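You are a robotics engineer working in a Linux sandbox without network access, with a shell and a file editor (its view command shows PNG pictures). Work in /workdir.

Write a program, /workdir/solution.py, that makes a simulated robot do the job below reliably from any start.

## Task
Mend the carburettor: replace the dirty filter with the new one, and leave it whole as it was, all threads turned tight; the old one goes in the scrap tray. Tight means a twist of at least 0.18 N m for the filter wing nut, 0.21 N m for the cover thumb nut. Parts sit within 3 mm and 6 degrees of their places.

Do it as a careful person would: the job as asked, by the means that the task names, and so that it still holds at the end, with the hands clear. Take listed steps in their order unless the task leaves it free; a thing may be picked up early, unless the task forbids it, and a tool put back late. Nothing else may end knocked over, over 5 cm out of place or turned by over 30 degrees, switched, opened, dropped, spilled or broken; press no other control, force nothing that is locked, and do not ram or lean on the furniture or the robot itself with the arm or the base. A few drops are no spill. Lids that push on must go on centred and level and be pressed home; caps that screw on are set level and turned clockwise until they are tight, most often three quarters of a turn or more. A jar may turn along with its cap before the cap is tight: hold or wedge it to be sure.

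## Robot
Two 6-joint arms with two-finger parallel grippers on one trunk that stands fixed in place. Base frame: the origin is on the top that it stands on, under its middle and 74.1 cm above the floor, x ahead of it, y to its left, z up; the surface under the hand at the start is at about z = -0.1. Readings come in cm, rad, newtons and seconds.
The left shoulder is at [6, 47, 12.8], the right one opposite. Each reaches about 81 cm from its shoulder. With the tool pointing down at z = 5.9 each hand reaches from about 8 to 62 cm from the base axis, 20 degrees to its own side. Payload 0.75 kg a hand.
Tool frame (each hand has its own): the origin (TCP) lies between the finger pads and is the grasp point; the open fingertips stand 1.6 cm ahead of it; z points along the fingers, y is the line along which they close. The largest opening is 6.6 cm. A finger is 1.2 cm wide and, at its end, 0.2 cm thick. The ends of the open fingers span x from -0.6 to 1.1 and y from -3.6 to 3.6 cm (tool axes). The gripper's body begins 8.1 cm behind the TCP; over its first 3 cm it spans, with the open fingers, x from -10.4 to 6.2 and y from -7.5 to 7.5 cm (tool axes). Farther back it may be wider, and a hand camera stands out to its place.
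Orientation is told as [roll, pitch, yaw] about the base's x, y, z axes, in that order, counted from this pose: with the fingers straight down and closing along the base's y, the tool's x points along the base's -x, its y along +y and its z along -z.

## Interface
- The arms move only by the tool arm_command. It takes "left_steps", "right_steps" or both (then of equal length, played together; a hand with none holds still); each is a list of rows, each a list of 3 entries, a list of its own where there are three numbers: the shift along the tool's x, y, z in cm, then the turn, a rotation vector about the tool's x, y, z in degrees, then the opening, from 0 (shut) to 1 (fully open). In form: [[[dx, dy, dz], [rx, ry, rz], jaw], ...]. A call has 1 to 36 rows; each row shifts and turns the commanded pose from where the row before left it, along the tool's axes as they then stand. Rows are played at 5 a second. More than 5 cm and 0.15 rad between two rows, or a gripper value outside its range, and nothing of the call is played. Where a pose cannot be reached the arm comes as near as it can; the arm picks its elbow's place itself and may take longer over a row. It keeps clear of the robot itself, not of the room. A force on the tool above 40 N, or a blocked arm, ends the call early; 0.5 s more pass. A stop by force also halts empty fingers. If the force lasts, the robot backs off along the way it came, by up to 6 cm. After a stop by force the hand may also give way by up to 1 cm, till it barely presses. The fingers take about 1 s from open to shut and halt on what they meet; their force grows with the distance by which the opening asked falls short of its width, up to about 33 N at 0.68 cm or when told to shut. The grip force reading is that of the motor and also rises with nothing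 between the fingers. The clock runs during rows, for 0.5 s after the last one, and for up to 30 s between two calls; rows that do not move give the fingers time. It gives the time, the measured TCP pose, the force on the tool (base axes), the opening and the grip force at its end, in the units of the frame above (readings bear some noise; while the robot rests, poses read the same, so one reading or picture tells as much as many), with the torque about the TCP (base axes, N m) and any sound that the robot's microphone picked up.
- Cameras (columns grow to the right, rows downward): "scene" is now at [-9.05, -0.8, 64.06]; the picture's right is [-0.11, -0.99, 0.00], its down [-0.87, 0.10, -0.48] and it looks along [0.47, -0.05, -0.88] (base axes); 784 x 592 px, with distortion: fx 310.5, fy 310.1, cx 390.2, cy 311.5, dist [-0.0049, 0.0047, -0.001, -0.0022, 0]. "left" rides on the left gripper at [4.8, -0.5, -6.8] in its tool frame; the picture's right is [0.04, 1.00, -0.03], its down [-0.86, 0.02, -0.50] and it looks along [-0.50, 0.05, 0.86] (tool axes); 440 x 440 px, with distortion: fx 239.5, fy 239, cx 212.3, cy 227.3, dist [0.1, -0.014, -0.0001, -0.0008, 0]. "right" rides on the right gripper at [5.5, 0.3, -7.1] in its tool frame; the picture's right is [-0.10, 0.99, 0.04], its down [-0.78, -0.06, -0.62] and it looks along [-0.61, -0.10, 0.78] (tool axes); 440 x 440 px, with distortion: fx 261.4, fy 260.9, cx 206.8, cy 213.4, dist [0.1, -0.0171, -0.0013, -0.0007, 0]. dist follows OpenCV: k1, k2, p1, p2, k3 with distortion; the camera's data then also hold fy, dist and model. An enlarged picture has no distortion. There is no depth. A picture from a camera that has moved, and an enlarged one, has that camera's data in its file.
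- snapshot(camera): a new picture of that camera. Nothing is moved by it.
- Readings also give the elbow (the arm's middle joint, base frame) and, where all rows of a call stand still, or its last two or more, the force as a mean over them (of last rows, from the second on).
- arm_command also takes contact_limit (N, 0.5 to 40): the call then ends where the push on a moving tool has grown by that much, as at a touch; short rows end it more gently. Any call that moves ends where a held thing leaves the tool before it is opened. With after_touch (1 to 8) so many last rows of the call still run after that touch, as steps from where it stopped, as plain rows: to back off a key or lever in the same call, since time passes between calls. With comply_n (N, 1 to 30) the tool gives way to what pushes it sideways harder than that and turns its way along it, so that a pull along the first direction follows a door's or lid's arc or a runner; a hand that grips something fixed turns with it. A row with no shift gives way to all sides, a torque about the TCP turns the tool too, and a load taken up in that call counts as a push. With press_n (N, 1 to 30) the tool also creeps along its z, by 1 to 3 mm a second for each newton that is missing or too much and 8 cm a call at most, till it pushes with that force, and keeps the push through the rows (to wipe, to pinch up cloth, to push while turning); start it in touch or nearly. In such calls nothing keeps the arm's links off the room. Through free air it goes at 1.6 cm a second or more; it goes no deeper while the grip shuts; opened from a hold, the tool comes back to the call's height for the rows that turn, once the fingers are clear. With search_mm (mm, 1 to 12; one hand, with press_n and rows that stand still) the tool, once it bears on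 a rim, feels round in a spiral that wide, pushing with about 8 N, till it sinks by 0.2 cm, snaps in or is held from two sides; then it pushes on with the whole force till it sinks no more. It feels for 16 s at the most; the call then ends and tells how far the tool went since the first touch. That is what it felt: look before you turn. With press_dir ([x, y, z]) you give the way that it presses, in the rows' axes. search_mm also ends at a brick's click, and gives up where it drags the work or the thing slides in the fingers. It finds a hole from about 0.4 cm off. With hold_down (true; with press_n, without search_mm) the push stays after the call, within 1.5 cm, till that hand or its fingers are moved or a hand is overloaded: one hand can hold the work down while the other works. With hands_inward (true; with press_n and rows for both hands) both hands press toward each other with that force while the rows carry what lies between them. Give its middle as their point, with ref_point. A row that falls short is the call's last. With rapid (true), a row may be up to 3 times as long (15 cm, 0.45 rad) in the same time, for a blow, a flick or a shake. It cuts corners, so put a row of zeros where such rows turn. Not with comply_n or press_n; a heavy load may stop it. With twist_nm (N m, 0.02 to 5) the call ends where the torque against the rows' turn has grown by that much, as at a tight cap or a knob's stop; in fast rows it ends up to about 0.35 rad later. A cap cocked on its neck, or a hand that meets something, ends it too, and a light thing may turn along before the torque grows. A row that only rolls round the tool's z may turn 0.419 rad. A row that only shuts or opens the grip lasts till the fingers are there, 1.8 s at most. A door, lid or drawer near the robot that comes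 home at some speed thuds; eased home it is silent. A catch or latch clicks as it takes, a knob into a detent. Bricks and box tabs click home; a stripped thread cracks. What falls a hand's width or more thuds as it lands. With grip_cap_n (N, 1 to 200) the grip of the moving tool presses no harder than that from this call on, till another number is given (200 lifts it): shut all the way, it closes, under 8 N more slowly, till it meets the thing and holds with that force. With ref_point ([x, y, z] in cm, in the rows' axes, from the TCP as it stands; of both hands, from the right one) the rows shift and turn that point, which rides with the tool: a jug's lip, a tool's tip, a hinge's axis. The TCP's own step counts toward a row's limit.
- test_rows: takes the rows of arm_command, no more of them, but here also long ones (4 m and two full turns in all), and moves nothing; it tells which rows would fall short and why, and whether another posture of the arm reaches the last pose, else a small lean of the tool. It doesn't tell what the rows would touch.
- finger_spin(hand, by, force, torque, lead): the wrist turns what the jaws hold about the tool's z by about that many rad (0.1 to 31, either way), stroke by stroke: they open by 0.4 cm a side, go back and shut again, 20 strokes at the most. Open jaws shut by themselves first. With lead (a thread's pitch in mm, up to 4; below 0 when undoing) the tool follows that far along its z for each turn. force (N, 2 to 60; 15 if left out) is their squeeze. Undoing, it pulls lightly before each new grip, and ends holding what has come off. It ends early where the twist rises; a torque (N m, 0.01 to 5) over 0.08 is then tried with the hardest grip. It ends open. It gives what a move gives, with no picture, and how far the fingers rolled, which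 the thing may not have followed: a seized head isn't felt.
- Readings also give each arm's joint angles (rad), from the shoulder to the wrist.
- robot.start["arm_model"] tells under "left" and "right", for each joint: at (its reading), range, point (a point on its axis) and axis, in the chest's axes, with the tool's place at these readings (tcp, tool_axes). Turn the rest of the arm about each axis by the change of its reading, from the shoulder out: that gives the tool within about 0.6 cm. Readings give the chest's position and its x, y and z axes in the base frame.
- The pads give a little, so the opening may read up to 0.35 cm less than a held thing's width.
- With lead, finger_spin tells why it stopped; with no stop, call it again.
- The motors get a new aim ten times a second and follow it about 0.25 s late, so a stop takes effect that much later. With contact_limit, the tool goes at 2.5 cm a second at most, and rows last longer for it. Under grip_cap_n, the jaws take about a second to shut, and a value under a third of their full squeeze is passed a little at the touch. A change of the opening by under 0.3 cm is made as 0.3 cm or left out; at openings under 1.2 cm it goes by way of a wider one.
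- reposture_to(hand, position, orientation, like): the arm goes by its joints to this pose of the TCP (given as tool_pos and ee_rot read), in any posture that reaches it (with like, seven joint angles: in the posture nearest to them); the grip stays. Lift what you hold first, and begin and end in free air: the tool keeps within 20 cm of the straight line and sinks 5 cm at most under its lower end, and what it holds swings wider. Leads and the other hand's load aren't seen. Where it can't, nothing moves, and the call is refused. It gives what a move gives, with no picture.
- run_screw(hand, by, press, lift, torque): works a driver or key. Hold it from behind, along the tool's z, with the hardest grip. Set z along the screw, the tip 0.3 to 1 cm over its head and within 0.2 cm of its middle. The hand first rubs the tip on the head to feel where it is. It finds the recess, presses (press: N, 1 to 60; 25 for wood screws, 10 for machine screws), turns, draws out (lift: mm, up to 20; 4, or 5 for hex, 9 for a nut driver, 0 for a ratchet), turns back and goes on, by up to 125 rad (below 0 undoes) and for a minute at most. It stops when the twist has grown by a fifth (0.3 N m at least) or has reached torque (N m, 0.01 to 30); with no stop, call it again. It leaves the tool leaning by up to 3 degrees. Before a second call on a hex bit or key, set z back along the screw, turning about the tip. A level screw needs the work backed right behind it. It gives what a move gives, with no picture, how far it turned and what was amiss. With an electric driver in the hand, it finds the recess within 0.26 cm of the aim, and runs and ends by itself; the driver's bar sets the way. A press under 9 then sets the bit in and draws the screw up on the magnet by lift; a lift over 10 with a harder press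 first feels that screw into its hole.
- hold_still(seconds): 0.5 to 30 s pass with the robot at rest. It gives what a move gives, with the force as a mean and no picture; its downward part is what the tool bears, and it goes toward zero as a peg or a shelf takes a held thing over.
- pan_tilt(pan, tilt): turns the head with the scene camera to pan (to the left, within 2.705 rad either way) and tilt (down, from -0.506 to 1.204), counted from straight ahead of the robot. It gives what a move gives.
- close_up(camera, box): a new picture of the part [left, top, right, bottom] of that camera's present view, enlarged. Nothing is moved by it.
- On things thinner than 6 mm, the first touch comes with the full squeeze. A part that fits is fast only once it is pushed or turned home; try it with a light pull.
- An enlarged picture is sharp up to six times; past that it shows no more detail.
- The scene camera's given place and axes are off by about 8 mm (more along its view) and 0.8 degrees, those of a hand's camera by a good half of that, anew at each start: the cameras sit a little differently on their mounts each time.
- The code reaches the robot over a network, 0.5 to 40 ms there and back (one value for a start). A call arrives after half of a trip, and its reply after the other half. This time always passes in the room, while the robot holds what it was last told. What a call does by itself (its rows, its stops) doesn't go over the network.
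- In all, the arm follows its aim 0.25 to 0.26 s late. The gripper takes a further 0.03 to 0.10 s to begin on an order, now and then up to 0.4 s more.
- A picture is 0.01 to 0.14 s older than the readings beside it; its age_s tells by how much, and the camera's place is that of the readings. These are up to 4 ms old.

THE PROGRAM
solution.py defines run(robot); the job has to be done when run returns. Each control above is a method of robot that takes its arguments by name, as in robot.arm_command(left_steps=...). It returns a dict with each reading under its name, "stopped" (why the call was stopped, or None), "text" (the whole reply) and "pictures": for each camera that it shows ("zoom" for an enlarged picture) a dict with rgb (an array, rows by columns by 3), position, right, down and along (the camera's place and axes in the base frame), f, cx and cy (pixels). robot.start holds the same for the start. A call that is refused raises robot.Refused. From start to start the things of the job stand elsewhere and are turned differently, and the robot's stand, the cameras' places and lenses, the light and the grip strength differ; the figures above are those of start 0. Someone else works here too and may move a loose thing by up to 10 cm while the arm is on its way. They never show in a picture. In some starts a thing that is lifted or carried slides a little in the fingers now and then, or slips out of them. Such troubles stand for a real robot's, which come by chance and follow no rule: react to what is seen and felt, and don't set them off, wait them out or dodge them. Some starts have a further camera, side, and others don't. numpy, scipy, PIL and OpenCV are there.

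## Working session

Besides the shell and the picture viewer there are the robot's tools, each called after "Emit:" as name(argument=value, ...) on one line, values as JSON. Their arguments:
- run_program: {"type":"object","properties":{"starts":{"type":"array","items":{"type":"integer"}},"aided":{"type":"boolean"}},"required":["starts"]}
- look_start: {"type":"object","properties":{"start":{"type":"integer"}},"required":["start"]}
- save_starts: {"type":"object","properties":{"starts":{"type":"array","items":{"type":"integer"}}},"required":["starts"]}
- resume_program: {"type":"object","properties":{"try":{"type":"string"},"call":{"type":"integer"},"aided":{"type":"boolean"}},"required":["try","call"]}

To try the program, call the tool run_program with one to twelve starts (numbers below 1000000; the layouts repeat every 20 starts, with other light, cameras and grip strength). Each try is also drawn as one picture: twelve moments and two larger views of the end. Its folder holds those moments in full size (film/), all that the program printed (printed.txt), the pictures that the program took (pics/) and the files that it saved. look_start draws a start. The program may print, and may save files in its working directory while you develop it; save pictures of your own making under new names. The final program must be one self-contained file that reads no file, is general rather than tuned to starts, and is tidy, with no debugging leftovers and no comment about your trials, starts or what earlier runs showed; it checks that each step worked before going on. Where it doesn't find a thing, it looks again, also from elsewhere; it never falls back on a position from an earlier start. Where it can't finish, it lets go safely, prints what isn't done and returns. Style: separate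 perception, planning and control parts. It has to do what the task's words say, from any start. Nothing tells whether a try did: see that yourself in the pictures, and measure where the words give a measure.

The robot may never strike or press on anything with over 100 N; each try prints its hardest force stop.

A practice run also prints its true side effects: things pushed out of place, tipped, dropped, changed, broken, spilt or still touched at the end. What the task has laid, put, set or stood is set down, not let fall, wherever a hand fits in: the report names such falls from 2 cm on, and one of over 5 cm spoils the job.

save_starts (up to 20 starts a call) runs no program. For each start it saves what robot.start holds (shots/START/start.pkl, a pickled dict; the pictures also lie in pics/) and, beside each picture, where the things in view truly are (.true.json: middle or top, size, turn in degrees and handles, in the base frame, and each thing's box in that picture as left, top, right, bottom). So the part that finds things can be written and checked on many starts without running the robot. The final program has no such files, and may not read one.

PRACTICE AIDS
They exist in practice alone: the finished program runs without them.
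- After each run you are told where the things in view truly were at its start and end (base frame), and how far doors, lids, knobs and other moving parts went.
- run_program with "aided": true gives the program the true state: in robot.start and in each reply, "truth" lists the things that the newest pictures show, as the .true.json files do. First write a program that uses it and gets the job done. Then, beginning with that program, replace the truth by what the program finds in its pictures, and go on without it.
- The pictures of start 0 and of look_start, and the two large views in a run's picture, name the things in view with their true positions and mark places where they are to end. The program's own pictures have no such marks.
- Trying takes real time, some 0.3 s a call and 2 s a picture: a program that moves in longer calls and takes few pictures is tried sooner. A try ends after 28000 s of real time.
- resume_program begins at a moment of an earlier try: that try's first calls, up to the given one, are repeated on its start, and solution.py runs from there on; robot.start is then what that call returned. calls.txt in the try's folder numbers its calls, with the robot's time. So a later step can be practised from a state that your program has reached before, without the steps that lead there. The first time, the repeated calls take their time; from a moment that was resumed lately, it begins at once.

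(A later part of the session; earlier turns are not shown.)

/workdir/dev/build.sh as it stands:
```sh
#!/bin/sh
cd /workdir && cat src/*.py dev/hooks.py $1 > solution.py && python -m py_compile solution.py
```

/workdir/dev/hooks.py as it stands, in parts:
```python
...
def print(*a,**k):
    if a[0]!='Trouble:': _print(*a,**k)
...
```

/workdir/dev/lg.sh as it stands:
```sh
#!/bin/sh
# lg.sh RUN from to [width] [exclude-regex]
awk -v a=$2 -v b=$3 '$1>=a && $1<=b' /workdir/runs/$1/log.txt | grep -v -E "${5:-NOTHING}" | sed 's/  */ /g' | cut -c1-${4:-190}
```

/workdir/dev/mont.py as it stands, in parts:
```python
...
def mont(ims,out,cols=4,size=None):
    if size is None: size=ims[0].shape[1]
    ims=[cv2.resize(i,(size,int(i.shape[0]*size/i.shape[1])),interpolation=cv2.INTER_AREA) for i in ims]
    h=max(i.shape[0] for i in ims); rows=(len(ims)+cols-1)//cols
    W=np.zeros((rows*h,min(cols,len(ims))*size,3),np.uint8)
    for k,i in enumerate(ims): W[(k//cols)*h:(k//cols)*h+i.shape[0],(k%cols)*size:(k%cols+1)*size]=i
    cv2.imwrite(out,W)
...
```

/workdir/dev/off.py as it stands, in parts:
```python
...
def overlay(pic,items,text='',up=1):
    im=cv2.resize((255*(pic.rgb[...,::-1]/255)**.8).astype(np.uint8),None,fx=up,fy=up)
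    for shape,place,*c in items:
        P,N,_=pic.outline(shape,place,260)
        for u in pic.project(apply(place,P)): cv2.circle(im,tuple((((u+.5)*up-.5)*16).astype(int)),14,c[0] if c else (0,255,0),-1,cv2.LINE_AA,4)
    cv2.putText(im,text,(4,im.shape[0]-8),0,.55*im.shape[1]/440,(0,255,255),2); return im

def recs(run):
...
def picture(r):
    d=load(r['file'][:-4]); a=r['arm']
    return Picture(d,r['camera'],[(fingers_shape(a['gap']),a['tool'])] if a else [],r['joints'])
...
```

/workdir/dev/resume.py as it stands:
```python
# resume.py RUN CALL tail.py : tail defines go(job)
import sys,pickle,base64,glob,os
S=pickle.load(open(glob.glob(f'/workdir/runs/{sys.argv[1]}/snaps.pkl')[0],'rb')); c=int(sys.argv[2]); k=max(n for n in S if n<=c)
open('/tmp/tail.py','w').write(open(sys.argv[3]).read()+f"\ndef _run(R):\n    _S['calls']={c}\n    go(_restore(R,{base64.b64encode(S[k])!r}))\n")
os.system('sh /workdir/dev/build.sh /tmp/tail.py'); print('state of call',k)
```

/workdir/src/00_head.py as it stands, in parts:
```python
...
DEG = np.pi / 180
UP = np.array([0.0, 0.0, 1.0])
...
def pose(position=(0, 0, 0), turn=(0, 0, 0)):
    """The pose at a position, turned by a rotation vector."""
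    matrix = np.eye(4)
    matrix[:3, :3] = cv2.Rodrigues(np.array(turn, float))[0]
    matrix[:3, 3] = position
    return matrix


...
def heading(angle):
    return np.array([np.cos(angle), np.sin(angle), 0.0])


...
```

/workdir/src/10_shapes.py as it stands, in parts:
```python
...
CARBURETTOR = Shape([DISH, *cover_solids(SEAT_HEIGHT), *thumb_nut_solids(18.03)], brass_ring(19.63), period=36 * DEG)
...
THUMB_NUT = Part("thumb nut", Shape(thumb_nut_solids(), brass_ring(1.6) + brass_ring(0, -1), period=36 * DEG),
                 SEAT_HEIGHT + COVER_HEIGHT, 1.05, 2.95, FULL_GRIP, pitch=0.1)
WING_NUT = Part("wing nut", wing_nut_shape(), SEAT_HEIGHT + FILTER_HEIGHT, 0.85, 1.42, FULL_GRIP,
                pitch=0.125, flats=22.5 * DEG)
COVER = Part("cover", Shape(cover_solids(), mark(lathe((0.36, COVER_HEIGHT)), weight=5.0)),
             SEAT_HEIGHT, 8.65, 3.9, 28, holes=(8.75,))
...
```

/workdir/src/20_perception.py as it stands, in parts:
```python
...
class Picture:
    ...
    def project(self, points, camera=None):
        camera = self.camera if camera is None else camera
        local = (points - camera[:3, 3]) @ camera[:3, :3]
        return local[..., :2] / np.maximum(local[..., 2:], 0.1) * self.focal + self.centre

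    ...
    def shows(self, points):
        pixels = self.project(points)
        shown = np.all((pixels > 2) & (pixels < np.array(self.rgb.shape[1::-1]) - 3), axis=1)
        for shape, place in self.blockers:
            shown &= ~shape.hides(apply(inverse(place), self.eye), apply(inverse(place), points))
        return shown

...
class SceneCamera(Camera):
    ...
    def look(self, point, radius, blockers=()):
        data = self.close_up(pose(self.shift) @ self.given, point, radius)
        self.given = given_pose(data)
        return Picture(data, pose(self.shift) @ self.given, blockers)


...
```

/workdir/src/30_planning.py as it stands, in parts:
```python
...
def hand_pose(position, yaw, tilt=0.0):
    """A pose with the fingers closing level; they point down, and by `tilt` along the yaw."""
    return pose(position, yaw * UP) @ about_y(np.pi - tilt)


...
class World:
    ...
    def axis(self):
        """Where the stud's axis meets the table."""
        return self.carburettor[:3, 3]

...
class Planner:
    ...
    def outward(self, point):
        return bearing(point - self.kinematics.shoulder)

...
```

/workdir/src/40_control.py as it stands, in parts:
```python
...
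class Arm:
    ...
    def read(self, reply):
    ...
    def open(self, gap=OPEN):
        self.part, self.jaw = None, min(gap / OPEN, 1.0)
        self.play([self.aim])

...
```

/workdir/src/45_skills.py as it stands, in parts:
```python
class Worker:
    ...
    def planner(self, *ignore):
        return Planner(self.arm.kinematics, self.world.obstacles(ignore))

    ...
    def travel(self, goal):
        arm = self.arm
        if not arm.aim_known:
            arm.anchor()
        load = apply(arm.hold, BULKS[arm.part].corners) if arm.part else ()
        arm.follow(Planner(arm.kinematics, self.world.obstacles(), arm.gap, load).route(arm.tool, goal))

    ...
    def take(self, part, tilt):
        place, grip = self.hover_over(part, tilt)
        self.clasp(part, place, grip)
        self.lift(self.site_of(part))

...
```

```bash
cd /workdir && X="settle|shut|anchor|fetch|put_on|take_off|park$"; dev/lg.sh 030_start128 324 345 200 "$X" | head -12; dev/lg.sh 030_start128 374 388 220 "$X"; dev/lg.sh 030_start128 440 481 200 "$X" | tail -7; echo; dev/lg.sh 030_start125 316 322 200 "$X"; echo;  dev/lg.sh 030_start126 434 446 180 "$X"; echo; dev/lg.sh 030_start124 345 356 150 "$X"; python - <<'EOF'
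exec(open('/workdir/dev/off.py').read())
ims=[]
for run,zs in [('030_start128',(329,480,510)),('030_start125',(322,)),('030_start127',(428,)),('030_start126',(440,443,444))]:
    for r in recs(run):
        if r['zoom'] in zs:
            p=picture(r); ok=r['place'] is not None
            ims.append(overlay(p,[(r['S'],r['place'],(0,255,0)) if ok else (r['S'],r['guess'],(0,0,255))],f"{r['zoom']} {r['score'] or 0:.2f}"))
mont(ims,'/tmp/m.png',4,350)
EOF
```

```text
 324 518 park <T wing [29.7, -1.1, 20.5] y19 t2>
 324 518 set_down Site[26. -18. -0.03]
 329 542 locate[0.0s] #329 WING_NUT none <T wing [26.9, -18.2, 3.5] y72 t0>
 329 542 !! check_hold Trouble the wing nut lies askew in the fingers
 330 544 set_down Site[26. -18. -0.03]
 332 545 locate[0.0s] #332 WING_NUT 0.61 d [-0.05 -0.04 -0.06] [25.93 -18.08 2.86] yaw -108 lean [-0.01 0.61] HOLD [-0.12 -0.03 1.79] yaw -157 lean [0.35 -0.09] v <T wing [26.8, -18.2, 3.5] y72 t0>
 340 550 . lower (8) True | r [-2.71 -16.89 0.84] y-85 t -0.5 F [0.3 -1.4 8.5] M -0.07 gap 1.38 foot [-2.73 -17. -0.05] <T wing [26.9, -18.1, 0.6] y72 t1>
 343 555 scrap dirty filter <T wing [26.9, -18.1, 0.6] y72 t0>
 343 555 take dirty filter 0.17
 374 602 locate[0.0s] #374 NEW_FILTER 0.83 d [0.43 -0.57 -0.02] [36.5 -25.2 -0.06] yaw 2 lean [0.04 0.02]
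 376 603 locate[0.0s] #376 NEW_FILTER 0.84 d [0.01 -0.01 0.03] [36.51 -25.21 -0.02] yaw 3 lean [0.04 0.01]
 380 609 fit <T new f [37.4, -25.3, 5.6] y-154 t0>
 380 609 slip_on 0.35
 381 612 STOP stopped in row 6 (right hand): the held thing left the tool; the commanded pose is now the measured one
 381 612 !! travel Dropped the new filter slipped from the fingers <T new f [37.1, -24.2, 2.6] y-160 t0>
 387 622 locate[0.1s] #387 NEW_FILTER 0.66 d [-0.61 1.52 -0.03] [36.02 -23.55 -0.06] yaw -3 lean [-0.02 0.04]
 387 622 take new filter 0.17
 454 691 slip_on 1.30 3.90
 457 706 locate[0.0s] #457 WING_NUT 0.76 d [0.02 0.07 0.09] [28.69 -0.9 19.62] yaw -114 lean [0.72 0.28] HOLD [0.07 -0.02 1.73] yaw 158 lean [0.9 0.37] v <T wing [29.7, -1.0, 20.2] y-114 t0>
 479 722 . lower (20) True | r [0. -0.01 16.21] y-136 t -1.7 F [2.2 5.1 12.3] M -0.06 gap 1.38 foot [0.06 0.06 15.37] <T wing [29.7, -1.1, 15.9] y-115 t0>
 480 722 locate[0.0s] #480 WING_NUT none
 480 722 !! check_hold Trouble the wing nut lies askew in the fingers
 481 725 start_thread
 481 725 slip_on 1.30 3.90

 317 491 . roll (1) False | l [0.03 -0.11 16.12] y-261 t -0.3 F [-0.7 0.7 0.1] M -0.08 gap 1.38 foot [0.05 -0.02 15.3] <T wing [28.4, 9.1, 15.9] y75 t0>
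 318 492 . tug (1) True | l [0.11 -0.1 16.68] y-261 t -0.2 F [0.1 -0.8 -3.8] M 0.03 gap 1.38 foot [0.13 -0. 15.86] <T wing [28.5, 9.1, 16.5] y75 t0>
 319 495 park <T wing [28.5, 9.1, 20.6] y75 t0>
 319 495 set_down Site[6. 22. -0.04]
 322 509 locate[0.0s] #322 WING_NUT none <T wing [6.9, 22.0, 3.6] y-114 t0>
 322 509 !! check_hold Trouble the wing nut lies askew in the fingers

 435 673 check_seated new filter <T new f [22.9, 12.1, 11.2] y-29 t0>
 436 673 locate[0.0s] #436 NEW_FILTER 0.76 d [0.01 0.05 0.05] [22.62 11.65 8.24] yaw -0 lean [0.05 -0.23]
 436 673 take wing nut 0.00
 440 686 locate[0.2s] #440 WING_NUT none <T wing [7.7, 7.5, 0.3] y174 t0>
 440 686 !! take Trouble the wing nut is not where it was
 446 705 locate[2.1s] #446 WING_NUT 0.77 d [2.41 -9.23 -0.01] [8.42 4.78 -0.62] yaw 177 lean [-0. -0.]
 446 705 take wing nut 0.17

 346 576 scrap dirty filter
 346 576 take dirty filter 0.52
 349 583 locate[0.0s] #349 DIRTY_FILTER 0.70 d [0.04 0.03 0.01] [32.46 11.25 8.13] yaw -0 lean [-0.22 -0.26]
 354 600 locate[0.1s] #354 DIRTY_FILTER 0.83 d [0.05 -0.02 -0.07] [25.02 -18.53 5.07] yaw -18 lean [-0.12 0.69] HOLD [2.16 0.03 4.89] yaw 121 lean [-2
 355 600 locate[0.0s] #355 TRAY 0.43 d [-0.02 -0.5 0.03] [25.08 -19.06 -0.63] yaw 95 lean [-0.02 0.]
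 355 600 set_down Site[25.08 -19.06 -0.23]
 355 600 !! set_down Trouble no room to put the dirty filter
 355 600 scrap dirty filter
 355 600 set_down Site[28. 26. -0.68]
```

View /tmp/m.png

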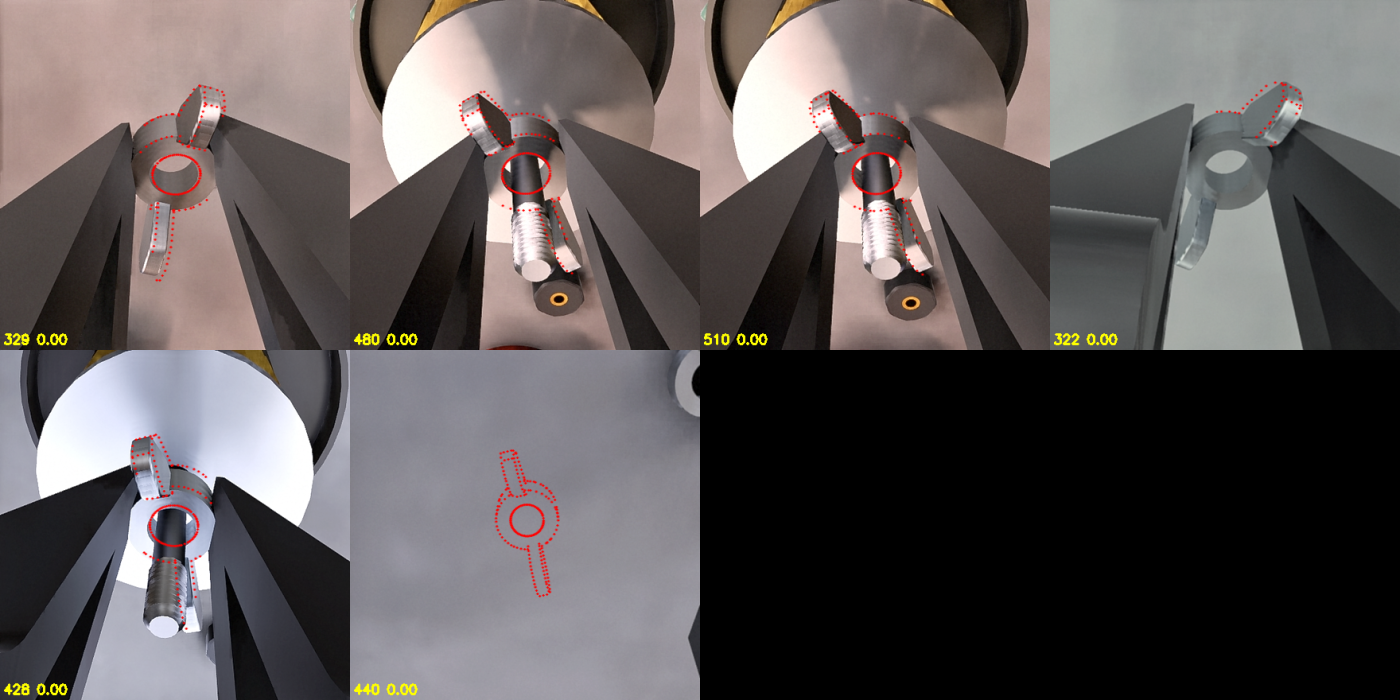

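```bash
cd /workdir && grep -h "HOLD" runs/030_start132/log.txt runs/030_start128/log.txt | sed 's/.*#\([0-9]*\) \([A-Z]\)[A-Z_]* .*HOLD \(\[[^]]*\]\).*/\1\2\3/' | tr '\n' ' '; echo; grep -n " park" runs/030_start127/log.txt | cut -c1-60; cat > /tmp/t1.py <<'EOF'
def go(job):
    w=job.fitter; a=w.arm; W=job.world
    def T(k): return [v for n,v in _S['truth'].items() if k in n]
    def drop(part,key,spot,h,tilt=0):
        out=w.planner().outward(spot)
        w.travel(hand_pose(np.r_[spot[:2],h],out,tilt*DEG)); a.open(); a.robot.hold_still(seconds=2)
        w.travel(hand_pose(np.r_[spot[:2],20],out)); a.look(np.r_[spot[:2],0],9)
        t=T(key)[0]; print(part.name,h,tilt,'from',spot,t)
        off=W.axis-np.r_[29.1,12.2,-0.8]
        W.places[part]=pose(np.r_[(np.array(t[0])+off)[:2],W.axis[2]],(t[1] or 0)*DEG*UP); return t
    for part,key in ((WING_NUT,'wing'),(THUMB_NUT,'thumb'),(COVER,'filter cover')):
        spot=np.array([14.,14,0]) if part is WING_NUT else W.places[part][:3,3]
        for h,tilt in ((22+part.grip_height,0),(22+part.grip_height,12),(22,30),(9,75)):
            if a.part is None: w.take(part,0.0)
            t=drop(part,key,spot,h,tilt)
            if t[2]>20:
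                p=W.places[part][:3,3]
                for roll in (0,1.7):
                    w.travel(hand_pose(p+(7+part.shape.height)*UP,w.planner().outward(p)+roll)); a.look(p,part.shape.size)
                break
EOF
python dev/resume.py 030_start127 $(grep " park" runs/030_start127/log.txt | sed -n 3p | awk '{print $1}') /tmp/t1.py
```

```text
143T[0.13 -0. 1.81] 163C[-0.01 0. 9.46] 337W[-0.07 0. 1.77] 359D[0.7 0.02 5.37] 362D[0.7 0. 5.36] 389N[0.02 -0.02 5.4] 440N[0.06 -0.05 5.33] 453W[0.21 0.02 1.58] 481W[0.26 0.02 1.6] 636C[-0.07 0.03 9.43] 680C[0.01 0.06 9.35] 693T[-0.09 0.06 1.76] 735T[-0.05 0.02 1.86] 140T[-0.32 0.01 1.97] 160C[1.45 -0.01 9.1] 332W[-0.12 -0.03 1.79] 352D[0.68 -0.03 5.3] 355D[0.65 -0. 5.3] 397N[0.79 -0.03 5.45] 433N[0.9 -0.01 5.42] 457W[0.07 -0.02 1.73] 483W[0.02 -0.03 1.76] 513W[-0.01 -0.03 1.79] 536W[-0.01 -0.01 1.81] 558W[-0.03 -0.03 1.82] 589W[-0.08 -0.02 1.81] 
81: 128  255   park <T thumb [29.0, 12.3, 19.7] y101 t0>
92: 149  298   park <T cover [29.0, 12.1, 23.7] y-83 t0>
154: 276  473   park <T wing [29.1, 12.2, 19.9] y81 t0>
state of call 276
```

Emit:
resume_program(try="030_start127", call=276, aided=true)

```text
start 127: the program ran to its end; ended at 491 s after 7 calls; force stops 0; side effects: none; picture: runs/031_start127/film.png
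truly, at the start (base frame, cm): new filter middle [24.2, 3.3, 2.1], turned -90.0 degrees; filter cover middle [29.1, 12.2, 12.6], turned -83.0 degrees; cover thumb nut middle [29.1, 12.2, 18.1], turned 156.0 degrees; scrap tray top [27.5, -18.4, -0.4], turned -79.0 degrees; leaflet middle [56.8, 2.7, 12.5], turned -89.0 degrees; scrap tray middle [27.5, -18.4, 0.8], turned -79.0 degrees
truly, at the end (base frame, cm): new filter middle [24.2, 3.3, 2.1], turned -90.0 degrees; filter cover middle [7.3, 19.9, 3.8], turned -114.0 degrees; filter wing nut middle [13.4, 13.8, 0.0], turned -99.0 degrees; cover thumb nut middle [19.3, 27.9, 0.0], turned -97.0 degrees; dirty filter middle [29.1, 12.2, 10.9], turned -83.0 degrees; scrap tray top [27.5, -18.4, -0.4], turned -79.0 degrees; scrap tray middle [27.5, -18.4, 0.8], turned -79.0 degrees
wing nut 22.85 0 from [14. 14.  0.] ([13.4, 13.8, 0.0], -99.0, 0)
CRASH Trouble('no room to take the wing nut') ['take:place, grip = self.hover_over(part, tilt)', 'hover_over:raise Trouble(f"no room to take the {part.name}")']
peak 8 cpu 0 ['283:no room to take the wing nut']
```

```bash
cd /workdir && python - <<'EOF'
exec(open('/workdir/dev/off.py').read())
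fs=sorted(glob.glob('/workdir/runs/031*/pics/*_zoom.png'))
ims=[cv2.putText(cv2.imread(f),os.path.basename(f)[:3],(5,25),0,.8,(0,255,255),2) for f in fs]
mont(ims,'/tmp/m.png',7,210)
EOF
```

```text
(no output)
```

View /tmp/m.png

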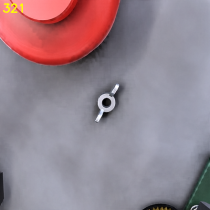

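```bash
cd /workdir && python - <<'EOF'
exec(open('/workdir/dev/off.py').read())
# orthographic rectification at plate height, in the carburettor's frame; and side views
ims=[]
def rect(p,O,ex,ey,n=320,s=10):
    g=np.linspace(-s,s,n); X,Y=np.meshgrid(g,-g); P=O+X[...,None]*ex+Y[...,None]*ey
    im=cv2.remap(p.rgb[...,::-1].astype(np.uint8),p.project(P).astype(np.float32),None,cv2.INTER_LINEAR)
    for k in range(-10,11,2):
        u=int((k+s)/2/s*(n-1))
        for j in range(-10,11,2): cv2.circle(im,(u,int((j+s)/2/s*(n-1))),1,(0,255,255),-1)
    return im
for run,yaw in (('027_start134',-88),('024_start122',-86),('030_start126',-89)):
    R=[r for r in recs(run) if r['shape']=='CARBURETTOR' and r['arm'] and r['place'] is not None and r['score']>.7]
    ex,ey=heading(yaw*DEG),heading((yaw+90)*DEG); c=[]
    for r in R:
        p=picture(r); p.blockers=[(CARBURETTOR,r['place'])]
        pts=r['place'][:3,3]+np.array([x*ex+y*ey for x in(-7,7) for y in(-7,7)]); c.append((p.shows(pts).sum(),r['zoom'],p,r))
    for _,_,p,r in sorted(c,key=lambda t:-t[0])[:3]: ims.append(rect(p,r['place'][:3,3]+0.6*UP,ex,ey))
for f in ('runs/027_start132','runs/030_start126'):
    r=[r for r in recs(f[5:]) if not r['arm'] and r['shape'] in('THUMB_NUT','WING_NUT')][0]; p=picture(r); u=p.project(r['axis']+4*UP).astype(int)
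    ims.append(cv2.getRectSubPix(p.rgb[...,::-1].astype(np.uint8),(420,420),tuple(map(float,u))))
ims.append(cv2.imread('/workdir/start0/pics/000_scene.png')[150:230,270:350])
mont(ims,'/tmp/m.png',4,320)
EOF
```

```text
(no output)
```

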